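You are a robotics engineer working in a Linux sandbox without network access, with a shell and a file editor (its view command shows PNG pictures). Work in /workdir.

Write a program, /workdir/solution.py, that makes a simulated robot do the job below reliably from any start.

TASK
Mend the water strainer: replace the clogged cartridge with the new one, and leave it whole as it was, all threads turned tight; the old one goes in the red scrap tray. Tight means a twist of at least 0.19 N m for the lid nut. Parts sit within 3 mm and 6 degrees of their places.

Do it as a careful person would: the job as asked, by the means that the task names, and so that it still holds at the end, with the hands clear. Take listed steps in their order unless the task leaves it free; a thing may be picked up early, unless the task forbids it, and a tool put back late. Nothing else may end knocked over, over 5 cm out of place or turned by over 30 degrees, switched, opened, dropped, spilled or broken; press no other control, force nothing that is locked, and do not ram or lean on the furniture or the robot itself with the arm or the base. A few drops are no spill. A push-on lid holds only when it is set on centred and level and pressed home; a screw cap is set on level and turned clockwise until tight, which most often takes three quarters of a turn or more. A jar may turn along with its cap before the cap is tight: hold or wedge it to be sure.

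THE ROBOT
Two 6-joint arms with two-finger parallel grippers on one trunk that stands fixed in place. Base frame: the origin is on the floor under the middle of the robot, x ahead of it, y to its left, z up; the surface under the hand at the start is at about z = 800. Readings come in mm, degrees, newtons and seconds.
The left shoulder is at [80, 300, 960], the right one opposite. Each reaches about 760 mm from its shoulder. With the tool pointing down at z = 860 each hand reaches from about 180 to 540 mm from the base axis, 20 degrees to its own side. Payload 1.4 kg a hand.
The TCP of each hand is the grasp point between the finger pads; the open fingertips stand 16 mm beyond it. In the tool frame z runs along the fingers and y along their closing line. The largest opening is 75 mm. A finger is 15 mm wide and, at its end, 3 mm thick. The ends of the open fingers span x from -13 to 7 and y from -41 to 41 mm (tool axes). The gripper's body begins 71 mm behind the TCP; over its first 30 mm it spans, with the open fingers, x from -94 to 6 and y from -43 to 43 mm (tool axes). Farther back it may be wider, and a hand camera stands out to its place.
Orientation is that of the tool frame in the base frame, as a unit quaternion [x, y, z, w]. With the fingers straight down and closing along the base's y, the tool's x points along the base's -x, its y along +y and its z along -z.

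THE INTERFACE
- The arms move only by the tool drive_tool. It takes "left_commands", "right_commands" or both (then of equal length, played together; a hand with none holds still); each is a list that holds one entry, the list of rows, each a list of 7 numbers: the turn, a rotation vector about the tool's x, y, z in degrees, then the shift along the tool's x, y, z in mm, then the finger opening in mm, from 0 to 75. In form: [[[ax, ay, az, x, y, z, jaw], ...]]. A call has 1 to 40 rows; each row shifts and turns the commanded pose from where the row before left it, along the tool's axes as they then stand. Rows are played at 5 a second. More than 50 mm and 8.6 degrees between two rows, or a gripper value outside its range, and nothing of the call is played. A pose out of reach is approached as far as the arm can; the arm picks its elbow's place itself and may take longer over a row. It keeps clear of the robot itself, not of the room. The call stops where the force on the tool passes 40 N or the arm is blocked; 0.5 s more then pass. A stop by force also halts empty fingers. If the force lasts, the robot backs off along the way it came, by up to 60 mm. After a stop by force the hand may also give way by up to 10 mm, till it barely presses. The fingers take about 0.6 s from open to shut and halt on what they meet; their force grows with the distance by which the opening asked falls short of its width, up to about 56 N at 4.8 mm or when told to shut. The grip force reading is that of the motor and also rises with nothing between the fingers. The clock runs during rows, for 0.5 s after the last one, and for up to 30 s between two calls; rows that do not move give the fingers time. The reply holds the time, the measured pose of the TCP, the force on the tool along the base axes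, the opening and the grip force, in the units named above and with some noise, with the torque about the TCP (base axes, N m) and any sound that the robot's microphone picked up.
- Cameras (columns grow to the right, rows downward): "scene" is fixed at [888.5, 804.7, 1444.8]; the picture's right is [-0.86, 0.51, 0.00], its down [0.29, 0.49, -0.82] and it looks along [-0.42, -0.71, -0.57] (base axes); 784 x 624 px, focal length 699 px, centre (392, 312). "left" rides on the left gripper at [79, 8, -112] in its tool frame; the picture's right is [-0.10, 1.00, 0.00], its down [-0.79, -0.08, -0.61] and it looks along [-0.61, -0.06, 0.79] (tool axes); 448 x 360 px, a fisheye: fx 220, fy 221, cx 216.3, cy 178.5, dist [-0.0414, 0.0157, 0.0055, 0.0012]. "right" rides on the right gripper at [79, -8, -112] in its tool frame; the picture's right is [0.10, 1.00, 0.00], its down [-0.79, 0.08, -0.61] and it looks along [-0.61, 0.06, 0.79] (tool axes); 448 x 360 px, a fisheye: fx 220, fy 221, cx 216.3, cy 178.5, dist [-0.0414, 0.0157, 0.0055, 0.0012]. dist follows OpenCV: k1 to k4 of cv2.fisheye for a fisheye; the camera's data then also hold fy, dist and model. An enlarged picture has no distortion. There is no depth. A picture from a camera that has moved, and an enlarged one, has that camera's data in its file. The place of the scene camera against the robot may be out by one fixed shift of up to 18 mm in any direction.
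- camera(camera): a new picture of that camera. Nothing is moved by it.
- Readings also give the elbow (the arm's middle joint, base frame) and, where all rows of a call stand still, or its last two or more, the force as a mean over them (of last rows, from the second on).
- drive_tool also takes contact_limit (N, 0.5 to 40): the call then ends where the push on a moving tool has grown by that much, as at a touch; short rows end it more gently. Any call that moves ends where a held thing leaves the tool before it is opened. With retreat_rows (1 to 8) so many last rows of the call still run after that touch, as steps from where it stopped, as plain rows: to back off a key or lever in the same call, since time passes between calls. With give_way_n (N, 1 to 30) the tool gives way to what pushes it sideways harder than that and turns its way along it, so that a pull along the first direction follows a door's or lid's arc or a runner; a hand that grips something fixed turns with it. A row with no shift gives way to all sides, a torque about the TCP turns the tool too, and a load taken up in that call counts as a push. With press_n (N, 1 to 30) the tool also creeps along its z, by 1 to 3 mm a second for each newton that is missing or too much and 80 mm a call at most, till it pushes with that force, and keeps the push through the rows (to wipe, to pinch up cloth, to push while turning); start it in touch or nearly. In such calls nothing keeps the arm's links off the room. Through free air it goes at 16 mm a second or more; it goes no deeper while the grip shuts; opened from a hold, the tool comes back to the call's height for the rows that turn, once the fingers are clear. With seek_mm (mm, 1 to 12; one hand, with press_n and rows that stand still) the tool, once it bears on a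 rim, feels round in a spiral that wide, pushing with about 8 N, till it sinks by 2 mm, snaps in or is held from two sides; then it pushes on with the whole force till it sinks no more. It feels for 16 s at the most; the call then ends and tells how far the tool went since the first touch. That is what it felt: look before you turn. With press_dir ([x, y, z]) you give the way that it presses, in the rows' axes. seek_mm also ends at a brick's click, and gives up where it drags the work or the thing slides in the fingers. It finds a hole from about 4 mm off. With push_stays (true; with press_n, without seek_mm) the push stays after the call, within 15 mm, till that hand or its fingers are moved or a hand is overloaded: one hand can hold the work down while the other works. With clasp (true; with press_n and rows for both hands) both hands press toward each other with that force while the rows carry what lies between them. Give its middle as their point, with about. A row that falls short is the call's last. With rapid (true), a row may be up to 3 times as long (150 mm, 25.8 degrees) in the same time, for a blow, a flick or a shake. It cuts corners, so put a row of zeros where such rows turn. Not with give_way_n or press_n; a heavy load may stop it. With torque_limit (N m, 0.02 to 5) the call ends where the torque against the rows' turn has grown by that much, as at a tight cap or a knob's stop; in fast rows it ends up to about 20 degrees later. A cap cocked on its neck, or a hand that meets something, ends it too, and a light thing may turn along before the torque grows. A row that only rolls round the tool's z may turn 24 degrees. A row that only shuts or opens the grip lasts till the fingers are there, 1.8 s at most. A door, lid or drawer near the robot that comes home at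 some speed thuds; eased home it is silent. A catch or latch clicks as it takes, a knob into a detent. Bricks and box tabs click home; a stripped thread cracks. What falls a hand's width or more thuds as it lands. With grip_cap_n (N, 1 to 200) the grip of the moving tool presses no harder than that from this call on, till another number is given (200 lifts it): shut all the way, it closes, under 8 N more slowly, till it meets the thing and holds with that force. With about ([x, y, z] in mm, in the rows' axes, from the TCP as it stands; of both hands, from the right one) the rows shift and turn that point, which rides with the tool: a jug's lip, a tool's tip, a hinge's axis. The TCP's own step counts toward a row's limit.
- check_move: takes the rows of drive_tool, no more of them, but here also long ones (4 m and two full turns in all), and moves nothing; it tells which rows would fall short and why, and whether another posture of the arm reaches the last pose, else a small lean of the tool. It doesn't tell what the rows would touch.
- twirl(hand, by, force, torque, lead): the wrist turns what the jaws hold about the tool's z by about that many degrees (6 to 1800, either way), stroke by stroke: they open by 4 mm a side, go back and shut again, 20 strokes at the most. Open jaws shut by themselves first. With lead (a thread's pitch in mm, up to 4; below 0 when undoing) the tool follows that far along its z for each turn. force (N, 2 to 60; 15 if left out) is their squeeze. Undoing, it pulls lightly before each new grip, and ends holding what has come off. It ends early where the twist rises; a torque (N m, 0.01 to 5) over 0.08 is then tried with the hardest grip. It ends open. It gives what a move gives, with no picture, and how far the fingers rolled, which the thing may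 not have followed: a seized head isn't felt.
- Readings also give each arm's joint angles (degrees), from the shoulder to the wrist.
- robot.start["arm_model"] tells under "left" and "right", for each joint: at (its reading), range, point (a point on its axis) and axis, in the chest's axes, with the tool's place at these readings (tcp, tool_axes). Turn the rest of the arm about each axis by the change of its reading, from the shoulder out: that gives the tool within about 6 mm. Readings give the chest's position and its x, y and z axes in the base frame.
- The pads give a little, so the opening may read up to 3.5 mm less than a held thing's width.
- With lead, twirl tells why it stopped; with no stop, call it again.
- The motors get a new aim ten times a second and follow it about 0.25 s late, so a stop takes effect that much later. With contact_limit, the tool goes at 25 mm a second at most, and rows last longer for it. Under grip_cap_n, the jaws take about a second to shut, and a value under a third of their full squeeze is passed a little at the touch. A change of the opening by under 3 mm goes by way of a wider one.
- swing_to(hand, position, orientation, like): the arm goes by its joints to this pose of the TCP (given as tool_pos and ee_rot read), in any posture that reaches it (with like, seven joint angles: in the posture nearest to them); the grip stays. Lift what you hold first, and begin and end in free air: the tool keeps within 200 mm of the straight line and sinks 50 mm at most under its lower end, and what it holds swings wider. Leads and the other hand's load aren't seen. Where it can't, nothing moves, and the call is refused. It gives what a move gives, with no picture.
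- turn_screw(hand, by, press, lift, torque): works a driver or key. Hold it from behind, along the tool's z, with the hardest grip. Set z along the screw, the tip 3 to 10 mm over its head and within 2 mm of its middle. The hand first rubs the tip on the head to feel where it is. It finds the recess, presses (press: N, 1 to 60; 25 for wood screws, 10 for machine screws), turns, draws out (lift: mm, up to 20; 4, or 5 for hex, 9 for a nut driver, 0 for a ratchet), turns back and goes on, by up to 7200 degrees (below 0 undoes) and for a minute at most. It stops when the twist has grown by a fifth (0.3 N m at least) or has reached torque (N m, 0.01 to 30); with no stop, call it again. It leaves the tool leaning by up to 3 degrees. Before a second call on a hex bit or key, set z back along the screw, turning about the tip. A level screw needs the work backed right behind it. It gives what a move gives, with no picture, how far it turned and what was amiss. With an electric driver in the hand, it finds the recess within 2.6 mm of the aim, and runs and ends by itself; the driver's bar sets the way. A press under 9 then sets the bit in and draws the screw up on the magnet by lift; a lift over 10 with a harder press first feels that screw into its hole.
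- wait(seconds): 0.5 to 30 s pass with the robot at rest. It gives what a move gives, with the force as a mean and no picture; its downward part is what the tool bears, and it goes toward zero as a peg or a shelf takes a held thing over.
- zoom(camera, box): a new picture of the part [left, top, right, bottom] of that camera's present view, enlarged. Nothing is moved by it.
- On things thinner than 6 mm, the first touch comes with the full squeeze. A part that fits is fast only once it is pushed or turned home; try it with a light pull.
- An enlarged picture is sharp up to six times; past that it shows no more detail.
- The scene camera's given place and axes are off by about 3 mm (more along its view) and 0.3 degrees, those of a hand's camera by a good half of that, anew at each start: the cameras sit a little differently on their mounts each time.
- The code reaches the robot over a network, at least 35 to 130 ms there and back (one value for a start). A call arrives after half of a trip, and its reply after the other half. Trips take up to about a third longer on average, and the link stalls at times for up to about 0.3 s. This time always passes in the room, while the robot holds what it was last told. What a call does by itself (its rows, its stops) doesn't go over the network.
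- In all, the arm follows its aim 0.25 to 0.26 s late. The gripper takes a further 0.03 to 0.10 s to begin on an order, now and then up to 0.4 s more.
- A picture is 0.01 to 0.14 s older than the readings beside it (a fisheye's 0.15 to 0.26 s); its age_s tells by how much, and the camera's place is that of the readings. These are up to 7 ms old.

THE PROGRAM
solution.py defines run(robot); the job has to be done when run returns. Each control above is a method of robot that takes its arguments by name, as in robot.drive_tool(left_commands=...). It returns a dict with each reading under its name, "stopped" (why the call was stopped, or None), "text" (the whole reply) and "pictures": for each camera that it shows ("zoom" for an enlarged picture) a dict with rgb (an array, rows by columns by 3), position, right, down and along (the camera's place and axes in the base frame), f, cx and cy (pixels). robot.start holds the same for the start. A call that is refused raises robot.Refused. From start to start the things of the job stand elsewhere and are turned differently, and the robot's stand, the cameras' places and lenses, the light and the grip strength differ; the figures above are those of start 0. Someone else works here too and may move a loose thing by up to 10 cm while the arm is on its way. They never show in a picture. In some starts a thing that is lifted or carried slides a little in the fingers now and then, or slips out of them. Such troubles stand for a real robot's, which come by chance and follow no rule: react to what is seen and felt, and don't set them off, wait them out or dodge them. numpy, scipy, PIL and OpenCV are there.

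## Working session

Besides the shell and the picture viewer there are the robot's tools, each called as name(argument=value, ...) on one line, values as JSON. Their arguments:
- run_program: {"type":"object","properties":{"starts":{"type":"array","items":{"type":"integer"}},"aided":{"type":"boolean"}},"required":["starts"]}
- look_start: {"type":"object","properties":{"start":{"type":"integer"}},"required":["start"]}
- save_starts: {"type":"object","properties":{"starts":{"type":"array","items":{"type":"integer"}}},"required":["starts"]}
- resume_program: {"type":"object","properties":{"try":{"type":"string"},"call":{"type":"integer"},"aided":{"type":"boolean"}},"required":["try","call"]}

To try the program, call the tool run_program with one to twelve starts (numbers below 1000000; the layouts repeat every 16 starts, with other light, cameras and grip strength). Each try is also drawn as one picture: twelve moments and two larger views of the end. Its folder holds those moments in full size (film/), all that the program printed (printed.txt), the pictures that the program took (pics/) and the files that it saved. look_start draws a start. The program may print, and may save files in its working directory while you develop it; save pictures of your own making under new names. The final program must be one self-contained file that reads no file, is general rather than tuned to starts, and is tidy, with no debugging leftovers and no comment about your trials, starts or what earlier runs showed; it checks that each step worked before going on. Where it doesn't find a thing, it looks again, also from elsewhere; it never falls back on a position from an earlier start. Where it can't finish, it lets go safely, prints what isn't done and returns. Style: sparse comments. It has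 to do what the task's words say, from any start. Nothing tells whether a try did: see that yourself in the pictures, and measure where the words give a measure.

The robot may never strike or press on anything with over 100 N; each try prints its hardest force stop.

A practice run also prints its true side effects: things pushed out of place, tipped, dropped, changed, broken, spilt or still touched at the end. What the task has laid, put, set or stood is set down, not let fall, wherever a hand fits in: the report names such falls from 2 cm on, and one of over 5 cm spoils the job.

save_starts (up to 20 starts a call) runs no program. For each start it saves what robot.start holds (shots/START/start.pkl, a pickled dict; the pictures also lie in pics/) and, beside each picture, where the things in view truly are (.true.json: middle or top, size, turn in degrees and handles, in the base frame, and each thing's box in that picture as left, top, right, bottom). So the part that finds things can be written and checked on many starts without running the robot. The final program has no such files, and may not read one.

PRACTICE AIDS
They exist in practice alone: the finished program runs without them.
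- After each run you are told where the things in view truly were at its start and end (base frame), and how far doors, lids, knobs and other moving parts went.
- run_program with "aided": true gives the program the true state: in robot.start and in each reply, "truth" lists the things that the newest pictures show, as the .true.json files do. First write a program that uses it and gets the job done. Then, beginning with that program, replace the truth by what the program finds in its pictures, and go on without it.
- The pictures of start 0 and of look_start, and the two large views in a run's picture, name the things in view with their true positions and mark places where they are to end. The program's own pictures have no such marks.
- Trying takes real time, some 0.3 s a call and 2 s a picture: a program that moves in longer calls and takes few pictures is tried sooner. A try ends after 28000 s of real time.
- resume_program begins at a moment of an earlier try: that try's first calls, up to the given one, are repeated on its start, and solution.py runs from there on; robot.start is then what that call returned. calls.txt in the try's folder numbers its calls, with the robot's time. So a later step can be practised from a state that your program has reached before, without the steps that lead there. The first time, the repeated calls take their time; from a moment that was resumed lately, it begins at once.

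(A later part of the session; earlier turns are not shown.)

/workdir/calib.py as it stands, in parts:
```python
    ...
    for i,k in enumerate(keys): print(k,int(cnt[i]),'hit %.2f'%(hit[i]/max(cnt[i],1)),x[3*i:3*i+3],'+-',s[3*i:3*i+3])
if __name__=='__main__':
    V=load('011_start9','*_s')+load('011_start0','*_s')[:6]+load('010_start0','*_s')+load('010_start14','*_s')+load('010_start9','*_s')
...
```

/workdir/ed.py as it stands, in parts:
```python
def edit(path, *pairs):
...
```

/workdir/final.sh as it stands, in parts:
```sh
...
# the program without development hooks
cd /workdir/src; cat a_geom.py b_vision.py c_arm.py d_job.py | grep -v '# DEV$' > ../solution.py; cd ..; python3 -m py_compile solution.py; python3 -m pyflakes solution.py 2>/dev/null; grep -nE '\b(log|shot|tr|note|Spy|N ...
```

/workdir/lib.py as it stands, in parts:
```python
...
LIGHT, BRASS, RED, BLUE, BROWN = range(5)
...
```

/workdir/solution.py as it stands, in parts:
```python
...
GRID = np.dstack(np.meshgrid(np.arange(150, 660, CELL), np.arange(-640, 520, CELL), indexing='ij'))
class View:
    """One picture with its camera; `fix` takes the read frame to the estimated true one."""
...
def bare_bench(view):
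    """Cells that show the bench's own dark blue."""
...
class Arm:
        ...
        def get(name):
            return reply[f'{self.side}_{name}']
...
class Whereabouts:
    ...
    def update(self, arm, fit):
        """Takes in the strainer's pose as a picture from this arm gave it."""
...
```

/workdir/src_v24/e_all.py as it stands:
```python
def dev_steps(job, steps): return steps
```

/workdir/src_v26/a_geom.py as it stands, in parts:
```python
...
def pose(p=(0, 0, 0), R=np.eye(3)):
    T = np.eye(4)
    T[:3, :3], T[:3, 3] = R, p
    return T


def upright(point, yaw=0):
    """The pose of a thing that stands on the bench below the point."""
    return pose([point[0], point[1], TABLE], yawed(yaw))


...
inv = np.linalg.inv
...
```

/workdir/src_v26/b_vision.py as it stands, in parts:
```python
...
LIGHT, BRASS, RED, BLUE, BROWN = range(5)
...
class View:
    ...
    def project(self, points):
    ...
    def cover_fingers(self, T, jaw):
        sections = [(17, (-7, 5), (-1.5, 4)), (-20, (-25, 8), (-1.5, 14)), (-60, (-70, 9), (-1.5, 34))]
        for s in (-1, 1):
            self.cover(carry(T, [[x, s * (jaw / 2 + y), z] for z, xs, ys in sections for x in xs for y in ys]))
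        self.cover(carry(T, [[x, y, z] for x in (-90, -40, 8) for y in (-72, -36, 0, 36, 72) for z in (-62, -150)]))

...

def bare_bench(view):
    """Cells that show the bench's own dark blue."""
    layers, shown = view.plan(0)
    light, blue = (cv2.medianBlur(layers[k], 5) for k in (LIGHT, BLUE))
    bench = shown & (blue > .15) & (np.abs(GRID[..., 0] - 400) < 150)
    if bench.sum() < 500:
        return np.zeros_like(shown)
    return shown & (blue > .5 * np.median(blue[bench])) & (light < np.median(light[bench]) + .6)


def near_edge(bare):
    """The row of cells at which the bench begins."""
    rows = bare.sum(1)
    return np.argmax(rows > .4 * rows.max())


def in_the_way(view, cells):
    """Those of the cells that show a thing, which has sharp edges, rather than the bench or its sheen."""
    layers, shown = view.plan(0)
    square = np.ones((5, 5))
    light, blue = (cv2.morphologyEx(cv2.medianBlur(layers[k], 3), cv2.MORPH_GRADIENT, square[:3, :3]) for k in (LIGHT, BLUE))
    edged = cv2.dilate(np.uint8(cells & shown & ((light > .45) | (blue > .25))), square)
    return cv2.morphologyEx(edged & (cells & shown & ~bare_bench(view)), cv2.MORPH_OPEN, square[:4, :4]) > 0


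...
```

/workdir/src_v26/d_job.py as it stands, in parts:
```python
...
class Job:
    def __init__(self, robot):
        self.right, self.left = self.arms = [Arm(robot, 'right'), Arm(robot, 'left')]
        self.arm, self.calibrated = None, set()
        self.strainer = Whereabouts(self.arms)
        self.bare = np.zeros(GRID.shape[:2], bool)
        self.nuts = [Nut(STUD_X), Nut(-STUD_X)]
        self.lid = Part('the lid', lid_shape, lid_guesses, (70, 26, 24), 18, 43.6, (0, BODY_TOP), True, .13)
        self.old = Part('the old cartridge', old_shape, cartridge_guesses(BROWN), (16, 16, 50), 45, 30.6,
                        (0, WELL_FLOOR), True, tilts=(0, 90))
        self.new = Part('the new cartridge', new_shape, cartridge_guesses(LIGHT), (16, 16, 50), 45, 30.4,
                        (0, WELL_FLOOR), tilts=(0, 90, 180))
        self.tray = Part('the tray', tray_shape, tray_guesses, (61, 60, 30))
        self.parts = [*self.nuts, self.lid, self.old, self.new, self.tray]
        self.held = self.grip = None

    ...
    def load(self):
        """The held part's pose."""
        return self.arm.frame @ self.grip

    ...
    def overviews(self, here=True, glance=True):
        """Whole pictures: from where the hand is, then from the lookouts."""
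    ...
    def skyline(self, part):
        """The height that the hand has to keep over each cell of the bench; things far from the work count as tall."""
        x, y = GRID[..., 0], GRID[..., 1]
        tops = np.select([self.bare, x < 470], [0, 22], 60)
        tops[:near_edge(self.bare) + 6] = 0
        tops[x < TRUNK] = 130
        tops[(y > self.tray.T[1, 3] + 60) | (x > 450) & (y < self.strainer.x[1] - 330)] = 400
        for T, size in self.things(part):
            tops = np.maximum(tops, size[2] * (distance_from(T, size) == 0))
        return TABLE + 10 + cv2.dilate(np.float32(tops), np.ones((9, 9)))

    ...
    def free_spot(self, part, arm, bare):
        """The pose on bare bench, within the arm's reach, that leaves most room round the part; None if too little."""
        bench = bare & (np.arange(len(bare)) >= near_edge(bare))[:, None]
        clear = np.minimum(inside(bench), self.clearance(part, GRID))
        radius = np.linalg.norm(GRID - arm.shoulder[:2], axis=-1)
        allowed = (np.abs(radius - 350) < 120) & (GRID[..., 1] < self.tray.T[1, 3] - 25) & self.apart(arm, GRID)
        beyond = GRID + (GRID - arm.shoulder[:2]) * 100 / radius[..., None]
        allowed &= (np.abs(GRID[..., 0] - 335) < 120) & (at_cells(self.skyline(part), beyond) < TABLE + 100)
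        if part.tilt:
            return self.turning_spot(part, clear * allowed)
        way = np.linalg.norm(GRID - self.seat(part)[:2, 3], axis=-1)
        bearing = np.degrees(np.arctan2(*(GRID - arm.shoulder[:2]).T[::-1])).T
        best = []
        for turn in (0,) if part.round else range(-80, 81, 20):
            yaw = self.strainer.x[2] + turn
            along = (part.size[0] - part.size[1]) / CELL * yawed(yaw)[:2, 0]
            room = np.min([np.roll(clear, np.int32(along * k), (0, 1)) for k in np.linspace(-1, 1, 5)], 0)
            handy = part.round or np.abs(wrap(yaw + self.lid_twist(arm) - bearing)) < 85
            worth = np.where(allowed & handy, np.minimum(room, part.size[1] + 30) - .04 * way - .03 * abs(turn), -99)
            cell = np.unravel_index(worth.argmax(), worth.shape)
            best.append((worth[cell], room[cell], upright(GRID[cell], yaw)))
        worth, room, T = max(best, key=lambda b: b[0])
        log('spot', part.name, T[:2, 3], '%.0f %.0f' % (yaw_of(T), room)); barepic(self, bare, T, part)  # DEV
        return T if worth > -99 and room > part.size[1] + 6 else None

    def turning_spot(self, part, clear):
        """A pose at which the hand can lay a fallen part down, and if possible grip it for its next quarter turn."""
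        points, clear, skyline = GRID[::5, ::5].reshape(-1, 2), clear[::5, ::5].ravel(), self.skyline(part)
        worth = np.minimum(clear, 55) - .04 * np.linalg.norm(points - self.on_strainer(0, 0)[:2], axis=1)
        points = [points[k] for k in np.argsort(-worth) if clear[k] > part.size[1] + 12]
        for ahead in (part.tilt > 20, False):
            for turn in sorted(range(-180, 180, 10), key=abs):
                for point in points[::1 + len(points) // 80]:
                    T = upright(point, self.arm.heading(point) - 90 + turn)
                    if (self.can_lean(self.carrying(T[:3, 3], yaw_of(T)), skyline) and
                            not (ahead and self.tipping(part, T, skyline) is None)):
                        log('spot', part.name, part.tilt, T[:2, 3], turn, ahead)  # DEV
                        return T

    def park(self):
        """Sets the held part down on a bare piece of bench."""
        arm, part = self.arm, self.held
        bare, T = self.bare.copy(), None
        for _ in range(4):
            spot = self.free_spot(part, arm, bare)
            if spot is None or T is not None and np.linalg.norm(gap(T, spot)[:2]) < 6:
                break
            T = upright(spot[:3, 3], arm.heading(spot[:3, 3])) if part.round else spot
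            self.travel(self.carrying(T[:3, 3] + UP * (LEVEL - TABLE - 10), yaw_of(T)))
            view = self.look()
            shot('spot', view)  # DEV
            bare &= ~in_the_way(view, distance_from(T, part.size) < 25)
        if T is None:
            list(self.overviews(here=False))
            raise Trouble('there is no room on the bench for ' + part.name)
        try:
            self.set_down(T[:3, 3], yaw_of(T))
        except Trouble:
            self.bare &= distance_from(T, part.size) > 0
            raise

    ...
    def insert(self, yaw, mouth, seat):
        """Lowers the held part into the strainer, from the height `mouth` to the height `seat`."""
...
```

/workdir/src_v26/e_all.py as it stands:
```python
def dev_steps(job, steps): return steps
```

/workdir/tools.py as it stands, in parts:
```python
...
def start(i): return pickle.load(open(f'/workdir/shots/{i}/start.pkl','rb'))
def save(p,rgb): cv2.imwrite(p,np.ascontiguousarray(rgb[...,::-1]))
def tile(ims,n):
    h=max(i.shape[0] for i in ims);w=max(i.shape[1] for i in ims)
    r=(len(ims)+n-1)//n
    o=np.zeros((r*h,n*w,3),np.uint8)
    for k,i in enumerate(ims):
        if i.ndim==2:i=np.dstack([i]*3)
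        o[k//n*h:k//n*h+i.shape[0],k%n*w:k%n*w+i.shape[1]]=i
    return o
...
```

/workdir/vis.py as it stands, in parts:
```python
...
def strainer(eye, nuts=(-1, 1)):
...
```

```bash
cd /workdir; ./mk.sh d_job.py e_all.py; cat > t36.py <<'E'
import sys,glob,os,importlib.util,json
os.makedirs('/tmp/w',exist_ok=True); os.chdir('/tmp/w'); sys.path.insert(0,'/workdir')
from tools import start,truth,tile,save
spec=importlib.util.spec_from_file_location('sol','/workdir/solution.py'); S=importlib.util.module_from_spec(spec); spec.loader.exec_module(S)
globals().update({k:v for k,v in S.__dict__.items() if not k.startswith('__') and k not in('start','truth')})
ims=[]; bare=np.zeros(GRID.shape[:2],bool)
for f in sorted(glob.glob('/workdir/runs/026_start105/pics/*_right.json'))[1:]:
    d=json.load(open(f)); d['rgb']=cv2.imread(f[:-4]+'png')[...,::-1]
    if len(ims)==0: print({k:v for k,v in d.items() if k!='rgb'})
    d.setdefault('f',d.get('fx')); v=View(d); b=bare_bench(v); print(f[-14:-11],np.round(v.eye),b.sum())
    ims.append(v.rgb)
save('/workdir/v/a.png',tile([cv2.resize(i,None,fx=.7,fy=.7,interpolation=cv2.INTER_AREA) for i in ims[:16]],4))
E
python3 t36.py | head -30
```

```text
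{'position': [151.7, -137.8, 1072.2], 'right': [-0.2624, 0.9645, -0.0324], 'down': [0.5161, 0.1686, 0.8397], 'along': [0.8154, 0.2037, -0.5419], 'f': 220.0, 'cx': 216.3, 'cy': 178.5, 'fy': 221.0, 'dist': [-0.0414, 0.0157, 0.0055, 0.0012], 'model': 'fisheye', 'age_s': 0.202}
005 [ 152. -138. 1072.] 17270
009 [ 292.  -58. 1036.] 11842
013 [ 140. -142. 1068.] 17354
018 [ 150. -276. 1064.] 19462
022 [ 182.  -47. 1057.] 16104
095 [ 234. -107.  992.] 9857
097 [ 208. -110.  995.] 10164
100 [ 235. -101.  995.] 10023
174 [ 351. -299.  995.] 13456
193 [ 143. -144. 1072.] 12915
196 [ 151. -280. 1067.] 12047
200 [ 180.  -46. 1059.] 11287
203 [ 258. -188. 1045.] 11250
206 [ 145. -397. 1055.] 11394
207 [ 145. -397. 1055.] 11420
209 [ 148. -139. 1068.] 12923
213 [ 147. -140. 1070.] 12761
216 [ 147. -281. 1065.] 12035
220 [ 180.  -46. 1060.] 11129
223 [ 258. -190. 1045.] 11254
226 [ 144. -397. 1055.] 11566
227 [ 144. -397. 1055.] 11551
229 [ 143. -138. 1067.] 12819
234 [ 149. -278. 1065.] 11893
238 [ 147. -139. 1067.] 12729
241 [ 150. -277. 1068.] 11610
244 [ 183.  -45. 1061.] 11341
247 [ 259. -190. 1041.] 11205
250 [ 143. -395. 1055.] 11457
```

View /workdir/v/a.png

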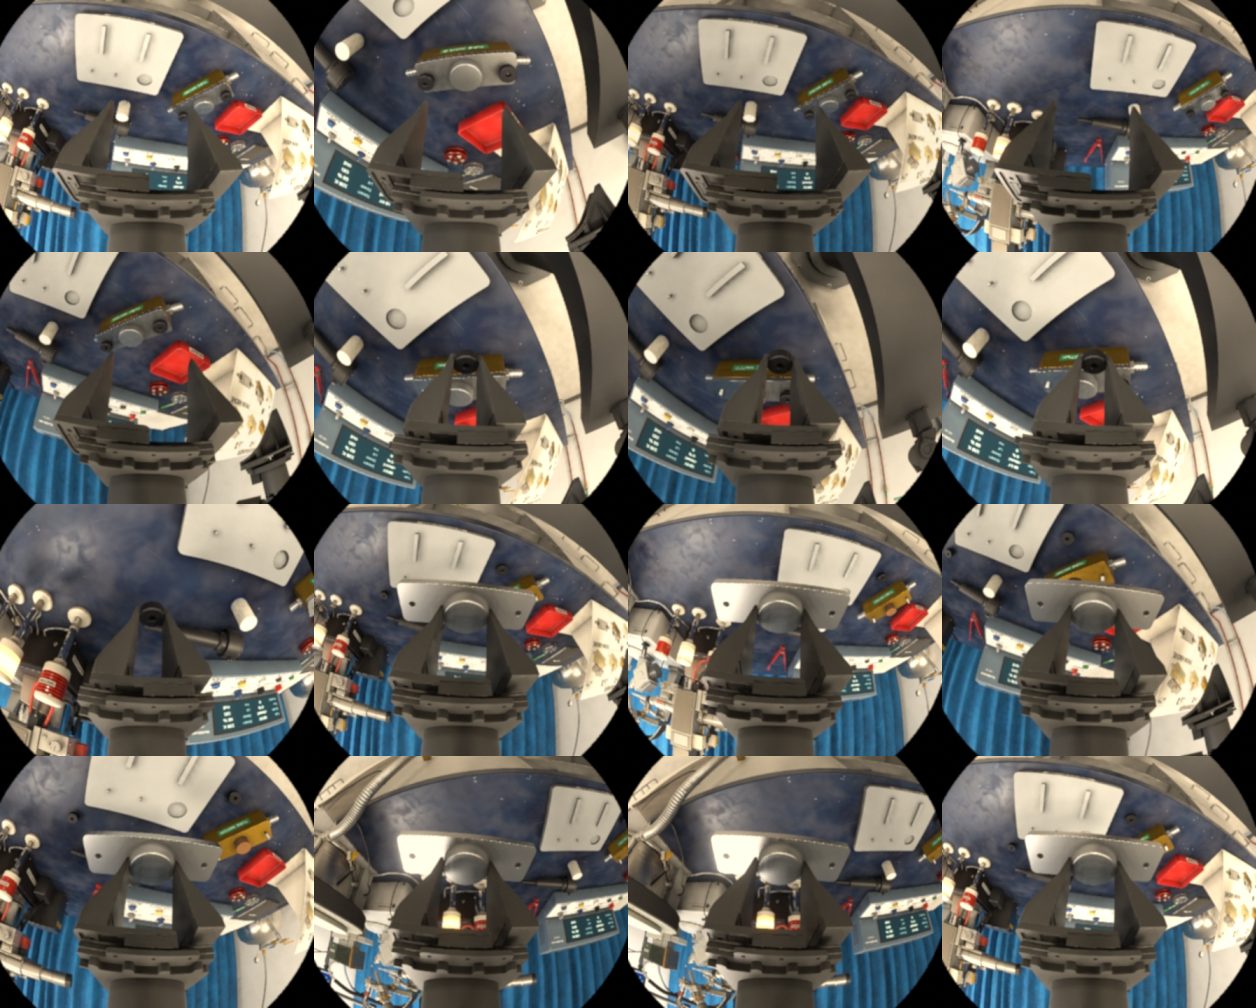

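```bash
cd /workdir; cat >> t36.py <<'E'
class R: pass
r=R(); r.start=start(9); job=Job(r); S.barepic=lambda *a:None; S.log=print
job.tray.T=upright([411,198],-88); job.new.T=upright([479,-139]); job.strainer.x=np.array([361,25,-29.]); job.arm=job.right
out=[]
for k,f in enumerate(sorted(glob.glob('/workdir/runs/026_start105/pics/*_right.json'))[1:15]):
    d=json.load(open(f)); d['rgb']=cv2.imread(f[:-4]+'png')[...,::-1]; v=View(d); v.cover_fingers(pose(v.eye,v.axes.T)@inv(pose(job.right.lens.eye,job.right.lens.axes.T)),75 if k<5 else 44)
    if k in(5,6,7,8): continue
    b=bare_bench(v); bare|=b
    u=v.project(np.dstack([GRID,np.full(GRID.shape[:2],800.)])).astype(np.float32); im=cv2.remap(np.ascontiguousarray(v.rgb),u[...,0],u[...,1],cv2.INTER_LINEAR)
    if k in (2,3,4,13):
        o=np.dstack([bare*100+b*60]*3).astype(np.uint8); out+=[im[::-1,::-1],o[::-1,::-1]]
    if k==4: job.nuts[0].T=upright([299,-31]); job.nuts[1].T=upright([447,-290])
    job.bare=bare.copy(); job.free_spot(job.lid,job.right,bare)
save('/workdir/v/a.png',cv2.resize(tile(out,2),None,fx=1.3,fy=1.3))
E
python3 t36.py | grep spot
```

```text
spot the lid [302.5 -30. ] -9 19
spot the lid [312.5 -20. ] -29 18
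spot the lid [312.5 -20. ] -29 18
spot the lid [ 452.5 -282.5] -109 32
spot the lid [342.5 -25. ] -29 11
spot the lid [342.5 -25. ] -29 11
spot the lid [342.5 -25. ] -29 11
spot the lid [342.5 -25. ] -29 11
spot the lid [342.5 -25. ] -29 11
spot the lid [342.5 -25. ] -29 11
```

View /workdir/v/a.png

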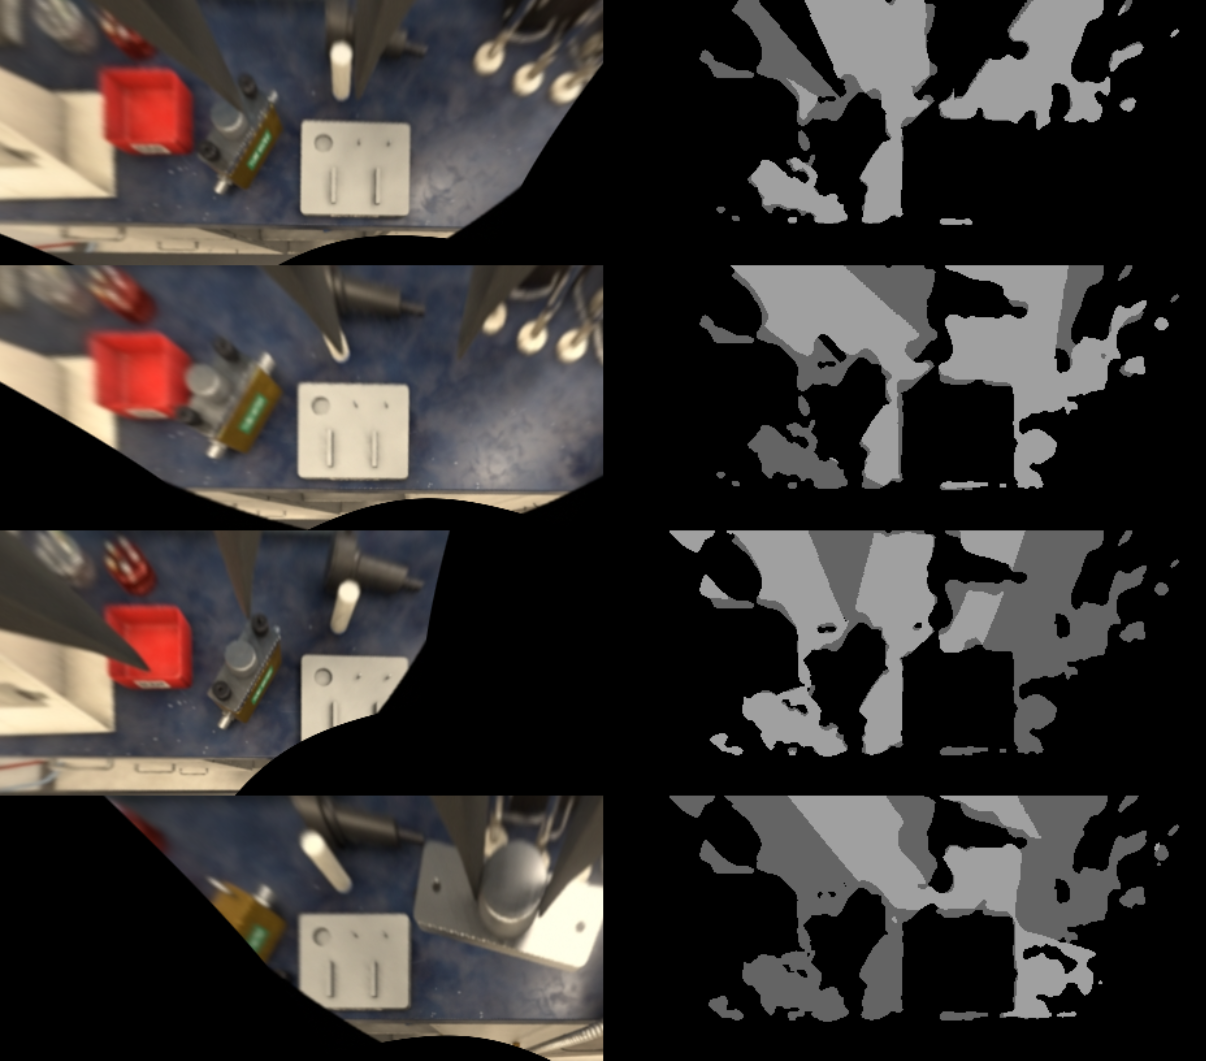

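```bash
cd /workdir; cat > t37.py <<'E'
import glob,json,sys,pickle,numpy as np,cv2,lib
from lib import *
from tools import *
def views(d,ks):
    fs=[f for f in sorted(glob.glob(d+'/pics/*_right.json'))[1:8]]
    out=[]
    for f in fs:
        j=json.load(open(f))
        if np.linalg.norm(np.array(j['position'])-ks)<25:
            j['rgb']=cv2.imread(f[:-4]+'png')[...,::-1]; v=View(j)
            L=pose([79,-8,-112],np.array([[.1,1,0],[-.79,.08,-.61],[-.61,.06,.79]]).T)
            v.cover_fingers(pose(v.eye,v.axes.T)@inv(L),75); return v
def plan(v):
    u=v.project(np.dstack([GRID,np.full(GRID.shape[:2],800.)])).astype(np.float32); return cv2.remap(np.ascontiguousarray(v.rgb),u[...,0],u[...,1],cv2.INTER_LINEAR)
def new_bare(view):
    layers, shown = view.plan(0)
    light, blue = (cv2.medianBlur(layers[k], 5) for k in (LIGHT, BLUE))
    bench = shown & (blue > .1) & (np.abs(GRID[..., 0] - 400) < 150)
    if bench.sum() < 500:
        return np.zeros_like(shown)
    hue, shade = np.median(blue[bench]), np.median(light[bench])
    bare = shown & (blue > .5 * hue) & (light < shade + .6)
    steps = [cv2.morphologyEx(layer, cv2.MORPH_GRADIENT, np.ones((3, 3))) for layer in (light, blue)]
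    sheen = shown & (steps[0] < A) & (steps[1] < B) & (light > shade - C) & (blue>D)
    n, labels = cv2.connectedComponents(cv2.erode(np.uint8(sheen), np.ones((3, 3))), connectivity=4)
    votes = np.bincount(labels[bare], minlength=n); votes[0] = 0
    return bare | (cv2.dilate(np.uint8(votes[labels] > 100), np.ones((3, 3))) > 0)
A,B,C,D=.25,.15,.1,-9
if __name__=='__main__':
    ims=[]; eye=[[150,-276,1064],[145,-140,1070],[182,-47,1057]][int(sys.argv[1])]
    for d in sorted(glob.glob('runs/02[56]_*')):
        v=views(d,eye)
        if v is None: continue
        im=plan(v).copy(); old=bare_bench(v); new=new_bare(v)
        o=im.copy(); o[new&~old]=o[new&~old]*.5+[110,110,0]; o[old]=o[old]*.6+[0,70,0]
        o=o[::-1,::-1][30:,60:].copy(); cv2.putText(o,d[-3:],(5,15),0,.5,(255,0,255),2); ims.append(o)
    save('v/a.png',tile(ims,3))
E
python3 t37.py 0
```

```text
(no output)
```

View /workdir/v/a.png

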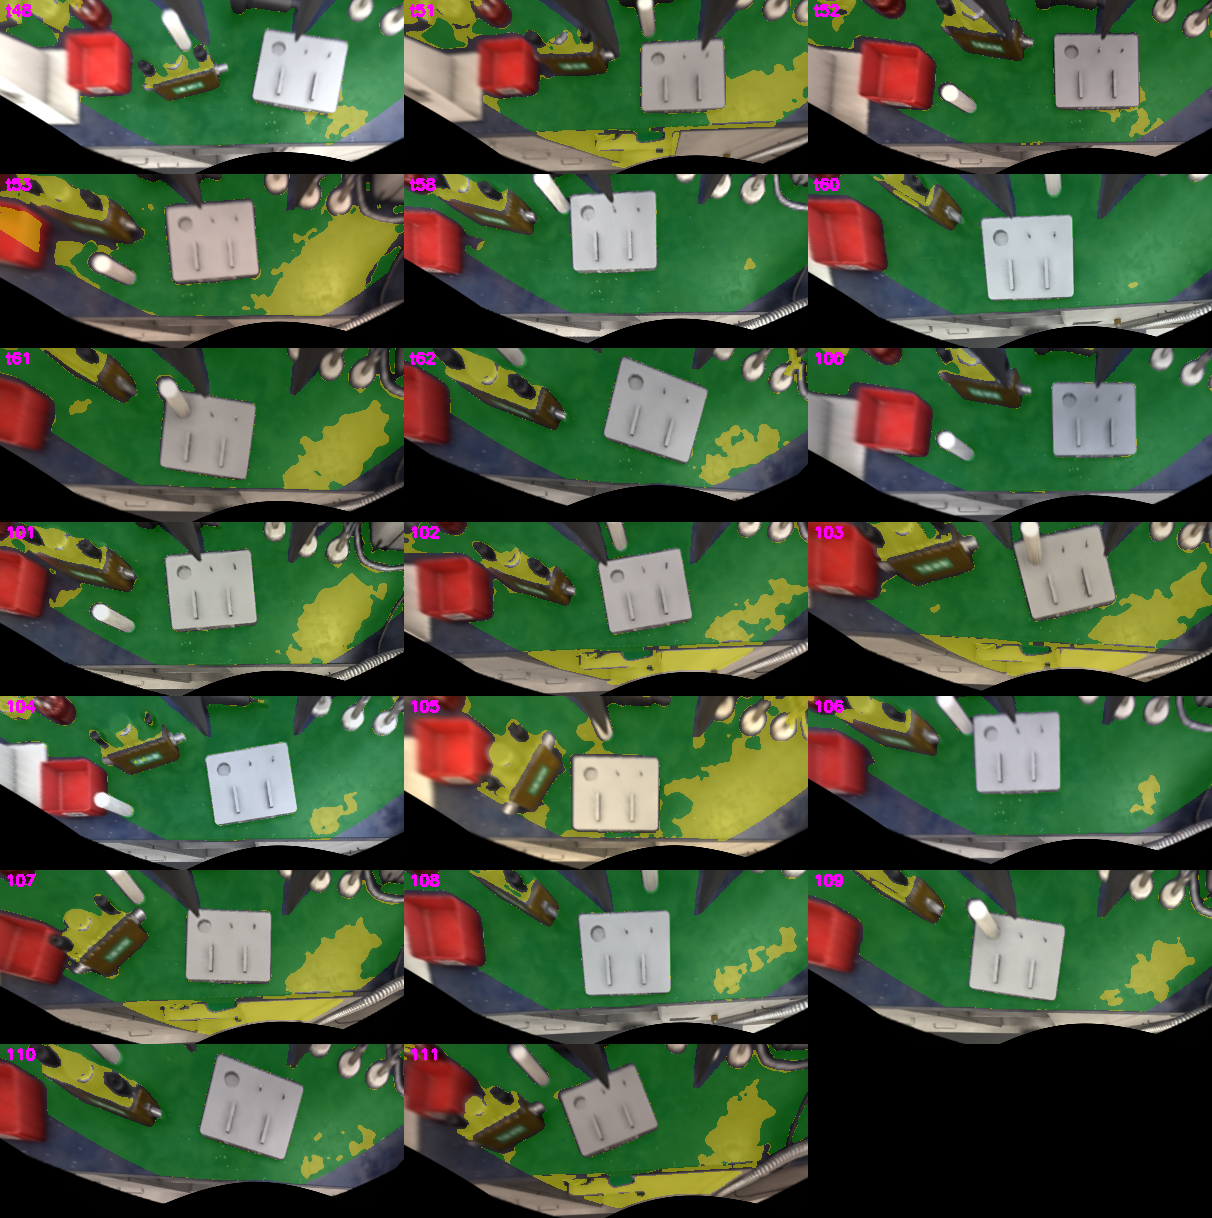

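```bash
cd /workdir; python3 - <<'E'
s=open('t37.py').read()
s=s.replace("(blue>D)\n","(blue > grey + D * (hue - grey))\n").replace("    steps = [","    bright = shown & (light > shade + .8) & (layers[RED] < .4)\n    grey = np.median(blue[bright]) if bright.any() else 0\n    print('%.2f %.2f'%(hue,grey),end=' | ')\n    steps = [").replace("A,B,C,D=.25,.15,.1,-9","A,B,C,D=.25,.15,.1,float(sys.argv[2]) if len(sys.argv)>2 else .2")
open('t37.py','w').write(s)
E
python3 t37.py 0 .22
```

```text
0.32 0.04 | 0.23 -0.07 | 0.24 -0.05 | 0.20 -0.13 | 0.30 0.01 | 0.32 0.06 | 0.21 -0.08 | 0.27 0.00 | 0.37 0.10 | 0.24 -0.04 | 0.23 -0.05 | 0.21 -0.10 | 0.34 0.10 | 0.19 -0.17 | 0.31 0.04 | 0.23 -0.05 | 0.27 0.02 | 0.25 -0.04 | 0.26 -0.02 | 0.22 -0.09 | 
```

View /workdir/v/a.png

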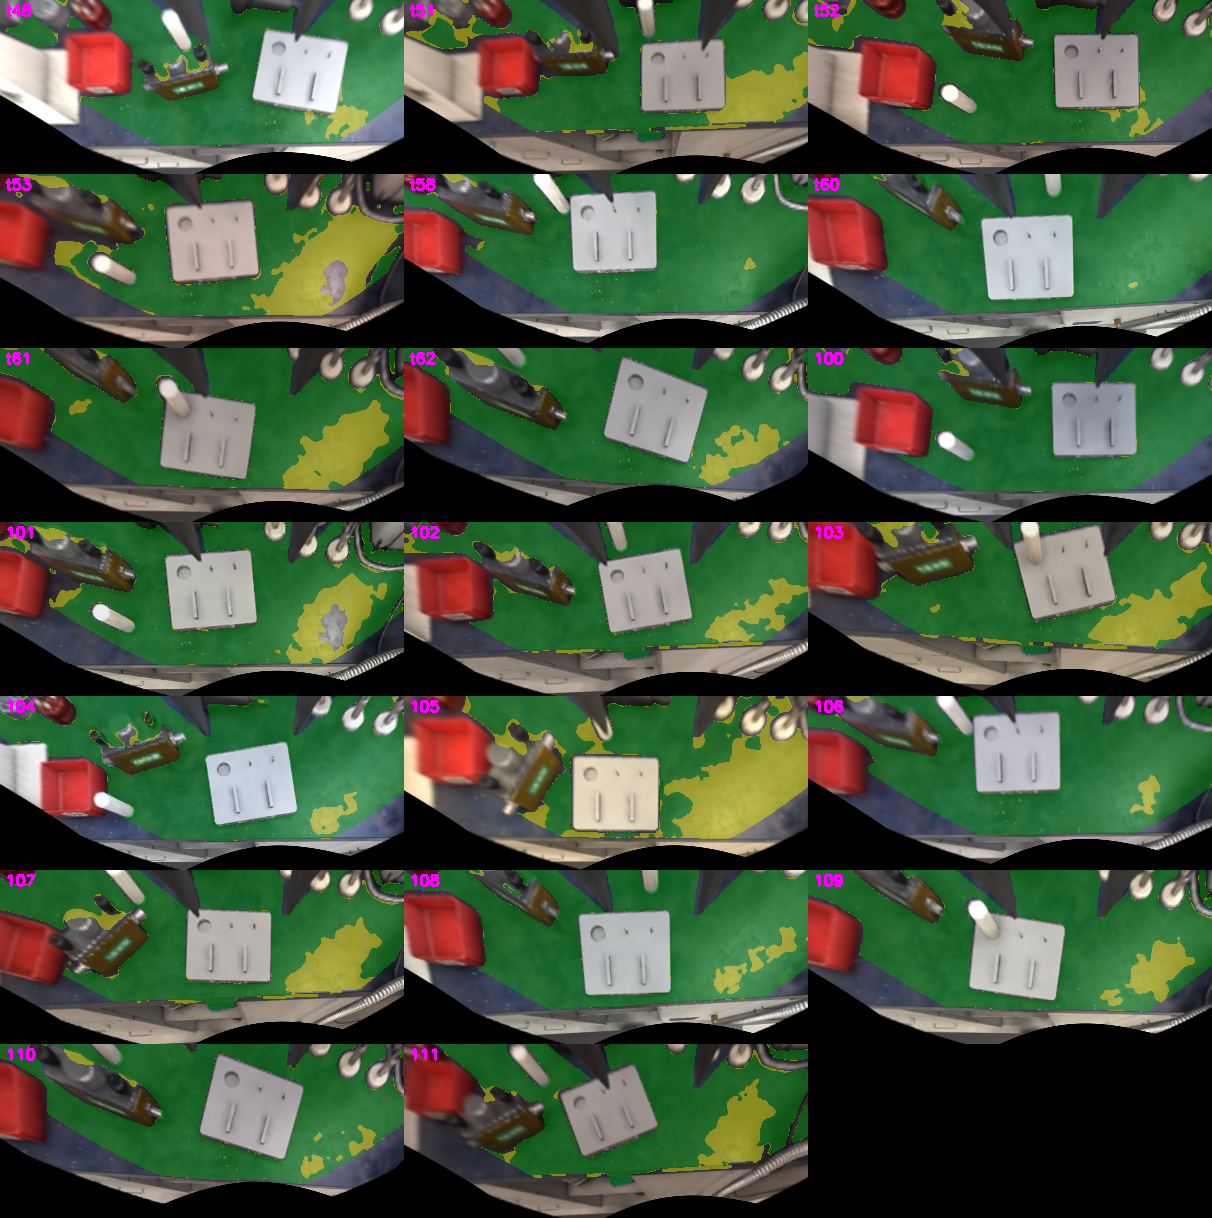

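```bash
cd /workdir; cat > p2.py <<'E'
from ed import edit
edit('b_vision.py',
("def bare_bench(","def near_edge("),'''def steepness(layer):
    return cv2.morphologyEx(layer, cv2.MORPH_GRADIENT, np.ones((3, 3)))


def bare_bench(view):
    """Cells that show the bench's own dark blue, or its paler sheen, which runs on from that without an edge."""
    layers, shown = view.plan(0)
    light, blue = (cv2.medianBlur(layers[k], 5) for k in (LIGHT, BLUE))
    middle = shown & (np.abs(GRID[..., 0] - 400) < 150)
    if middle.sum() < 1000:
        return np.zeros_like(shown)
    bench = middle & (blue >= np.percentile(blue[middle], 75) - .13)
    hue, shade = np.median(blue[bench]), np.median(light[bench])
    bright = shown & (light > shade + .8) & (layers[RED] < .4)
    grey = np.clip(np.median(blue[bright]) if bright.any() else 0, hue - .36, hue - .24)
    blueness = (blue - grey) / (hue - grey)
    bare = shown & (blueness > .55) & (light < shade + .6)
    sheen = shown & (blueness > .22) & (light > shade - .1) & (steepness(light) < .25) & (steepness(blue) < .15)
    n, labels = cv2.connectedComponents(cv2.erode(np.uint8(sheen), np.ones((3, 3))), connectivity=4)
    joined = np.bincount(labels[bare], minlength=n)[labels] > 100
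    return bare | (cv2.dilate(np.uint8(joined & (labels > 0)), np.ones((3, 3))) > 0)


''',
"(cv2.morphologyEx(cv2.medianBlur(layers[k], 3), cv2.MORPH_GRADIENT, square[:3, :3]) for k in (LIGHT, BLUE))",
"(steepness(cv2.medianBlur(layers[k], 3)) for k in (LIGHT, BLUE))")
edit('d_job.py',
"(x > 450) & (y < self.strainer.x[1] - 330)] = 400","(x > 465) & (y < self.strainer.x[1] - 350)] = 400",
"        self.bare = np.zeros(GRID.shape[:2], bool)\n","        self.bare, self.margin = np.zeros(GRID.shape[:2], bool), 6\n",
"room > part.size[1] + 6 else None","room > part.size[1] + self.margin else None",
"clear[k] > part.size[1] + 12]","clear[k] > part.size[1] + self.margin + 6]",
"""            list(self.overviews(here=False))
""","""            list(self.overviews(here=False))
            self.margin = max(self.margin - 3, -9)
""")
E
python3 p2.py; cat src/a_geom.py src/b_vision.py src/c_arm.py > lib.py
cat > t38.py <<'E'
import sys; from t37 import *
ims=[]; eye=[[150,-276,1064],[145,-140,1070],[182,-47,1057]][int(sys.argv[1])]
for d in sorted(glob.glob('runs/02[56]_*')):
    v=views(d,eye)
    if v is None: continue
    o=plan(v).copy(); b=bare_bench(v); o[b]=o[b]*.6+[0,70,0]
    o=o[::-1,::-1][30:,20:400].copy(); cv2.putText(o,d[-3:],(5,15),0,.5,(255,0,255),2); ims.append(o)
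save('v/a.png',tile(ims,3))
E
python3 t38.py 2
```

```text
(no output)
```

View /workdir/v/a.png

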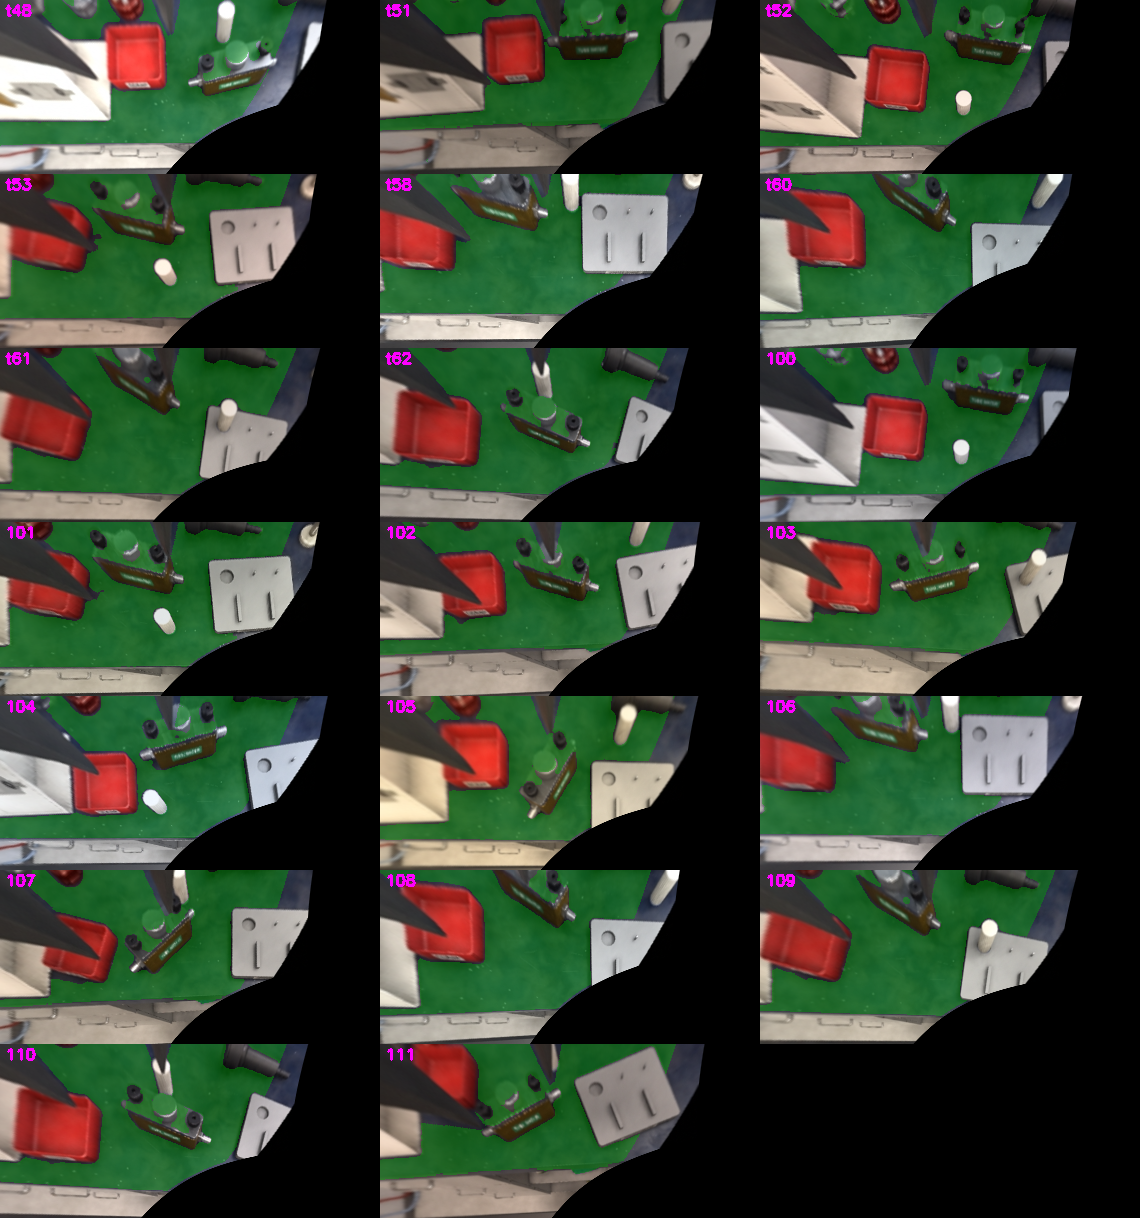

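```bash
cd /workdir; ./mk.sh d_job.py e_all.py; python3 t36.py | grep spot; ./mk.sh d_job.py e_x6.py; (FAKE=1 timeout 560 python3 mock.py 3 2>&1 | tail -3; grep -E "TROUBLE|RESTORED|spot" /tmp/mock/3/out.txt | cut -c1-150)
```

```text
spot the lid [ 357.5 -347.5] -49 47
spot the lid [ 357.5 -347.5] -49 47
spot the lid [ 357.5 -350. ] -49 49
spot the lid [ 357.5 -345. ] -29 58
spot the lid [ 357.5 -345. ] -29 58
spot the lid [ 357.5 -345. ] -29 58
spot the lid [ 345.  -342.5] -29 56
spot the lid [ 345.  -342.5] -29 56
spot the lid [ 345.  -342.5] -29 56
spot the lid [ 345.  -342.5] -29 56
Stopped: the new cartridge cannot be stood up. Not done: restore new, take off the first nut, tumble nut, restore nut.
3 t 1135 calls 732 leaflet 99 {1: [1, 0.0], -1: [-1, 0.0]} {'lid': [-0.0, 0.0, 42.0], 'old': [181.0, 12.0, 8.0], 'new': [182.0, 79.0, 0.0], 1: [56.0, 0.0, 50.0], -1: [-56.0, 0.0, 50.0]} troubles 7
[25|20] spot the lid [342.5 -37.5] -89 57
[30|31] spot the new cartridge 288 [ 287.5 -440. ] -40 True
[33|39] spot the new cartridge 288 [ 287.5 -440. ] -40 True
[43|58] spot the new cartridge 90 [300.   97.5] -80 False
[46|70] spot the new cartridge 90 [300.   97.5] -80 False
[57|94] spot the new cartridge 90 [312.5  85. ] 0 True
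[59|98] spot the new cartridge 90 [312.5  85. ] 0 True
[69|117] spot the new cartridge 18 [ 275. -390.] -30 False
[71|122] spot the new cartridge 18 [ 275. -390.] -30 False
[81|141] spot the new cartridge 18 [300.   97.5] 0 False
[83|146] spot the new cartridge 18 [300.   97.5] 0 False
[93|163] spot the new cartridge 18 [300.   97.5] 0 False
[95|164] spot the new cartridge 18 [300.   97.5] 0 False
[105|181] spot the new cartridge 18 [300.   97.5] 0 False
[107|183] spot the new cartridge 18 [300.   97.5] 0 False
[117|200] spot the new cartridge 18 [300.   97.5] 0 False
[119|201] spot the new cartridge 18 [300.   97.5] 0 False
[129|219] spot the new cartridge 18 [300.   97.5] 0 False
[131|220] spot the new cartridge 18 [300.   97.5] 0 False
[136|229] TROUBLE Trouble('the new cartridge cannot be stood up') fetch:1414 < f:1889
[144|238] spot the new cartridge 18 [300.   97.5] 0 False
[146|240] spot the new cartridge 18 [300.   97.5] 0 False
[156|257] spot the new cartridge 18 [300.   97.5] 0 False
[158|259] spot the new cartridge 18 [300.   97.5] 0 False
[168|276] spot the new cartridge 18 [300.   97.5] 0 False
[170|277] spot the new cartridge 18 [300.   97.5] 0 False
[180|294] spot the new cartridge 18 [300.   97.5] 0 False
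[182|296] spot the new cartridge 18 [300.   97.5] 0 False
[192|313] spot the new cartridge 18 [300.   97.5] 0 False
[194|315] spot the new cartridge 18 [300.   97.5] 0 False
[204|332] spot the new cartridge 18 [300.   97.5] 0 False
[206|333] spot the new cartridge 18 [300.   97.5] 0 False
[216|350] spot the new cartridge 18 [300.   97.5] 0 False
[218|352] spot the new cartridge 18 [300.   97.5] 0 False
[228|369] spot the new cartridge 18 [300.   97.5] 0 False
[230|371] spot the new cartridge 18 [300.   97.5] 0 False
[235|379] TROUBLE Trouble('the new cartridge cannot be stood up') fetch:1414 < f:1889
[243|389] spot the new cartridge 18 [300.   97.5] 0 False
[245|390] spot the new cartridge 18 [300.   97.5] 0 False
[255|408] spot the new cartridge 18 [300.   97.5] 0 False
[257|409] spot the new cartridge 18 [300.   97.5] 0 False
[267|426] spot the new cartridge 18 [300.   97.5] 0 False
[269|428] spot the new cartridge 18 [300.   97.5] 0 False
[279|445] spot the new cartridge 18 [300.   97.5] 0 False
[281|446] spot the new cartridge 18 [300.   97.5] 0 False
[291|463] spot the new cartridge 18 [300.   97.5] 0 False
[293|465] spot the new cartridge 18 [300.   97.5] 0 False
[303|482] spot the new cartridge 18 [300.   97.5] 0 False
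[305|484] spot the new cartridge 18 [300.   97.5] 0 False
[315|501] spot the new cartridge 18 [300.   97.5] 0 False
[317|502] spot the new cartridge 18 [300.   97.5] 0 False
[327|519] spot the new cartridge 18 [300.   97.5] 0 False
[329|521] spot the new cartridge 18 [300.   97.5] 0 False
[334|529] TROUBLE Trouble('the new cartridge cannot be stood up') fetch:1414 < f:1889
[342|539] spot the new cartridge 18 [300.   97.5] 0 False
[344|541] spot the new cartridge 18 [300.   97.5] 0 False
[354|558] spot the new cartridge 18 [300.   97.5] 0 False
[356|559] spot the new cartridge 18 [300.   97.5] 0 False
[366|577] spot the new cartridge 18 [300.   97.5] 0 False
[368|578] spot the new cartridge 18 [300.   97.5] 0 False
[378|595] spot the new cartridge 18 [300.   97.5] 0 False
[380|597] spot the new cartridge 18 [300.   97.5] 0 False
[390|614] spot the new cartridge 18 [300.   97.5] 0 False
[392|615] spot the new cartridge 18 [300.   97.5] 0 False
[402|633] spot the new cartridge 18 [300.   97.5] 0 False
[404|634] spot the new cartridge 18 [300.   97.5] 0 False
[414|651] spot the new cartridge 18 [300.   97.5] 0 False
[416|653] spot the new cartridge 18 [300.   97.5] 0 False
[426|670] spot the new cartridge 18 [300.   97.5] 0 False
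[428|671] spot the new cartridge 18 [300.   97.5] 0 False
[433|679] TROUBLE Trouble('the new cartridge cannot be stood up') fetch:1414 < f:1889
[441|689] spot the new cartridge 18 [300.   97.5] 0 False
[443|691] spot the new cartridge 18 [300.   97.5] 0 False
[453|708] spot the new cartridge 18 [300.   97.5] 0 False
[455|710] spot the new cartridge 18 [300.   97.5] 0 False
[465|727] spot the new cartridge 18 [300.   97.5] 0 False
[467|728] spot the new cartridge 18 [300.   97.5] 0 False
[477|745] spot the new cartridge 18 [300.   97.5] 0 False
[479|747] spot the new cartridge 18 [300.   97.5] 0 False
[489|764] spot the new cartridge 18 [300.   97.5] 0 False
[491|766] spot the new cartridge 18 [300.   97.5] 0 False
[501|783] spot the new cartridge 18 [300.   97.5] 0 False
[503|784] spot the new cartridge 18 [300.   97.5] 0 False
[513|801] spot the new cartridge 18 [300.   97.5] 0 False
[515|803] spot the new cartridge 18 [300.   97.5] 0 False
[525|820] spot the new cartridge 18 [300.   97.5] 0 False
[527|822] spot the new cartridge 18 [300.   97.5] 0 False
[532|830] TROUBLE Trouble('the new cartridge cannot be stood up') fetch:1414 < f:1889
[540|840] spot the new cartridge 18 [300.   97.5] 0 False
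[542|841] spot the new cartridge 18 [300.   97.5] 0 False
[552|859] spot the new cartridge 18 [300.   97.5] 0 False
[554|860] spot the new cartridge 18 [300.   97.5] 0 False
[564|877] spot the new cartridge 18 [300.   97.5] 0 False
[566|879] spot the new cartridge 18 [300.   97.5] 0 False
[576|896] spot the new cartridge 18 [300.   97.5] 0 False
[578|897] spot the new cartridge 18 [300.   97.5] 0 False
[588|914] spot the new cartridge 18 [300.   97.5] 0 False
[590|916] spot the new cartridge 18 [300.   97.5] 0 False
[600|933] spot the new cartridge 18 [300.   97.5] 0 False
[602|935] spot the new cartridge 18 [300.   97.5] 0 False
[612|952] spot the new cartridge 18 [300.   97.5] 0 False
[614|953] spot the new cartridge 18 [300.   97.5] 0 False
[624|971] spot the new cartridge 18 [300.   97.5] 0 False
[626|972] spot the new cartridge 18 [300.   97.5] 0 False
[631|980] TROUBLE Trouble('the new cartridge cannot be stood up') fetch:1414 < f:1889
[639|990] spot the new cartridge 18 [300.   97.5] 0 False
[641|992] spot the new cartridge 18 [300.   97.5] 0 False
[651|1009] spot the new cartridge 18 [300.   97.5] 0 False
[653|1011] spot the new cartridge 18 [300.   97.5] 0 False
[663|1028] spot the new cartridge 18 [300.   97.5] 0 False
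[665|1029] spot the new cartridge 18 [300.   97.5] 0 False
[675|1047] spot the new cartridge 18 [300.   97.5] 0 False
[677|1048] spot the new cartridge 18 [300.   97.5] 0 False
[687|1065] spot the new cartridge 18 [300.   97.5] 0 False
[689|1067] spot the new cartridge 18 [300.   97.5] 0 False
[699|1084] spot the new cartridge 18 [300.   97.5] 0 False
[701|1085] spot the new cartridge 18 [300.   97.5] 0 False
[711|1102] spot the new cartridge 18 [300.   97.5] 0 False
[713|1104] spot the new cartridge 18 [300.   97.5] 0 False
[723|1121] spot the new cartridge 18 [300.   97.5] 0 False
[725|1122] spot the new cartridge 18 [300.   97.5] 0 False
[730|1131] TROUBLE Trouble('the new cartridge cannot be stood up') fetch:1414 < f:1889
```

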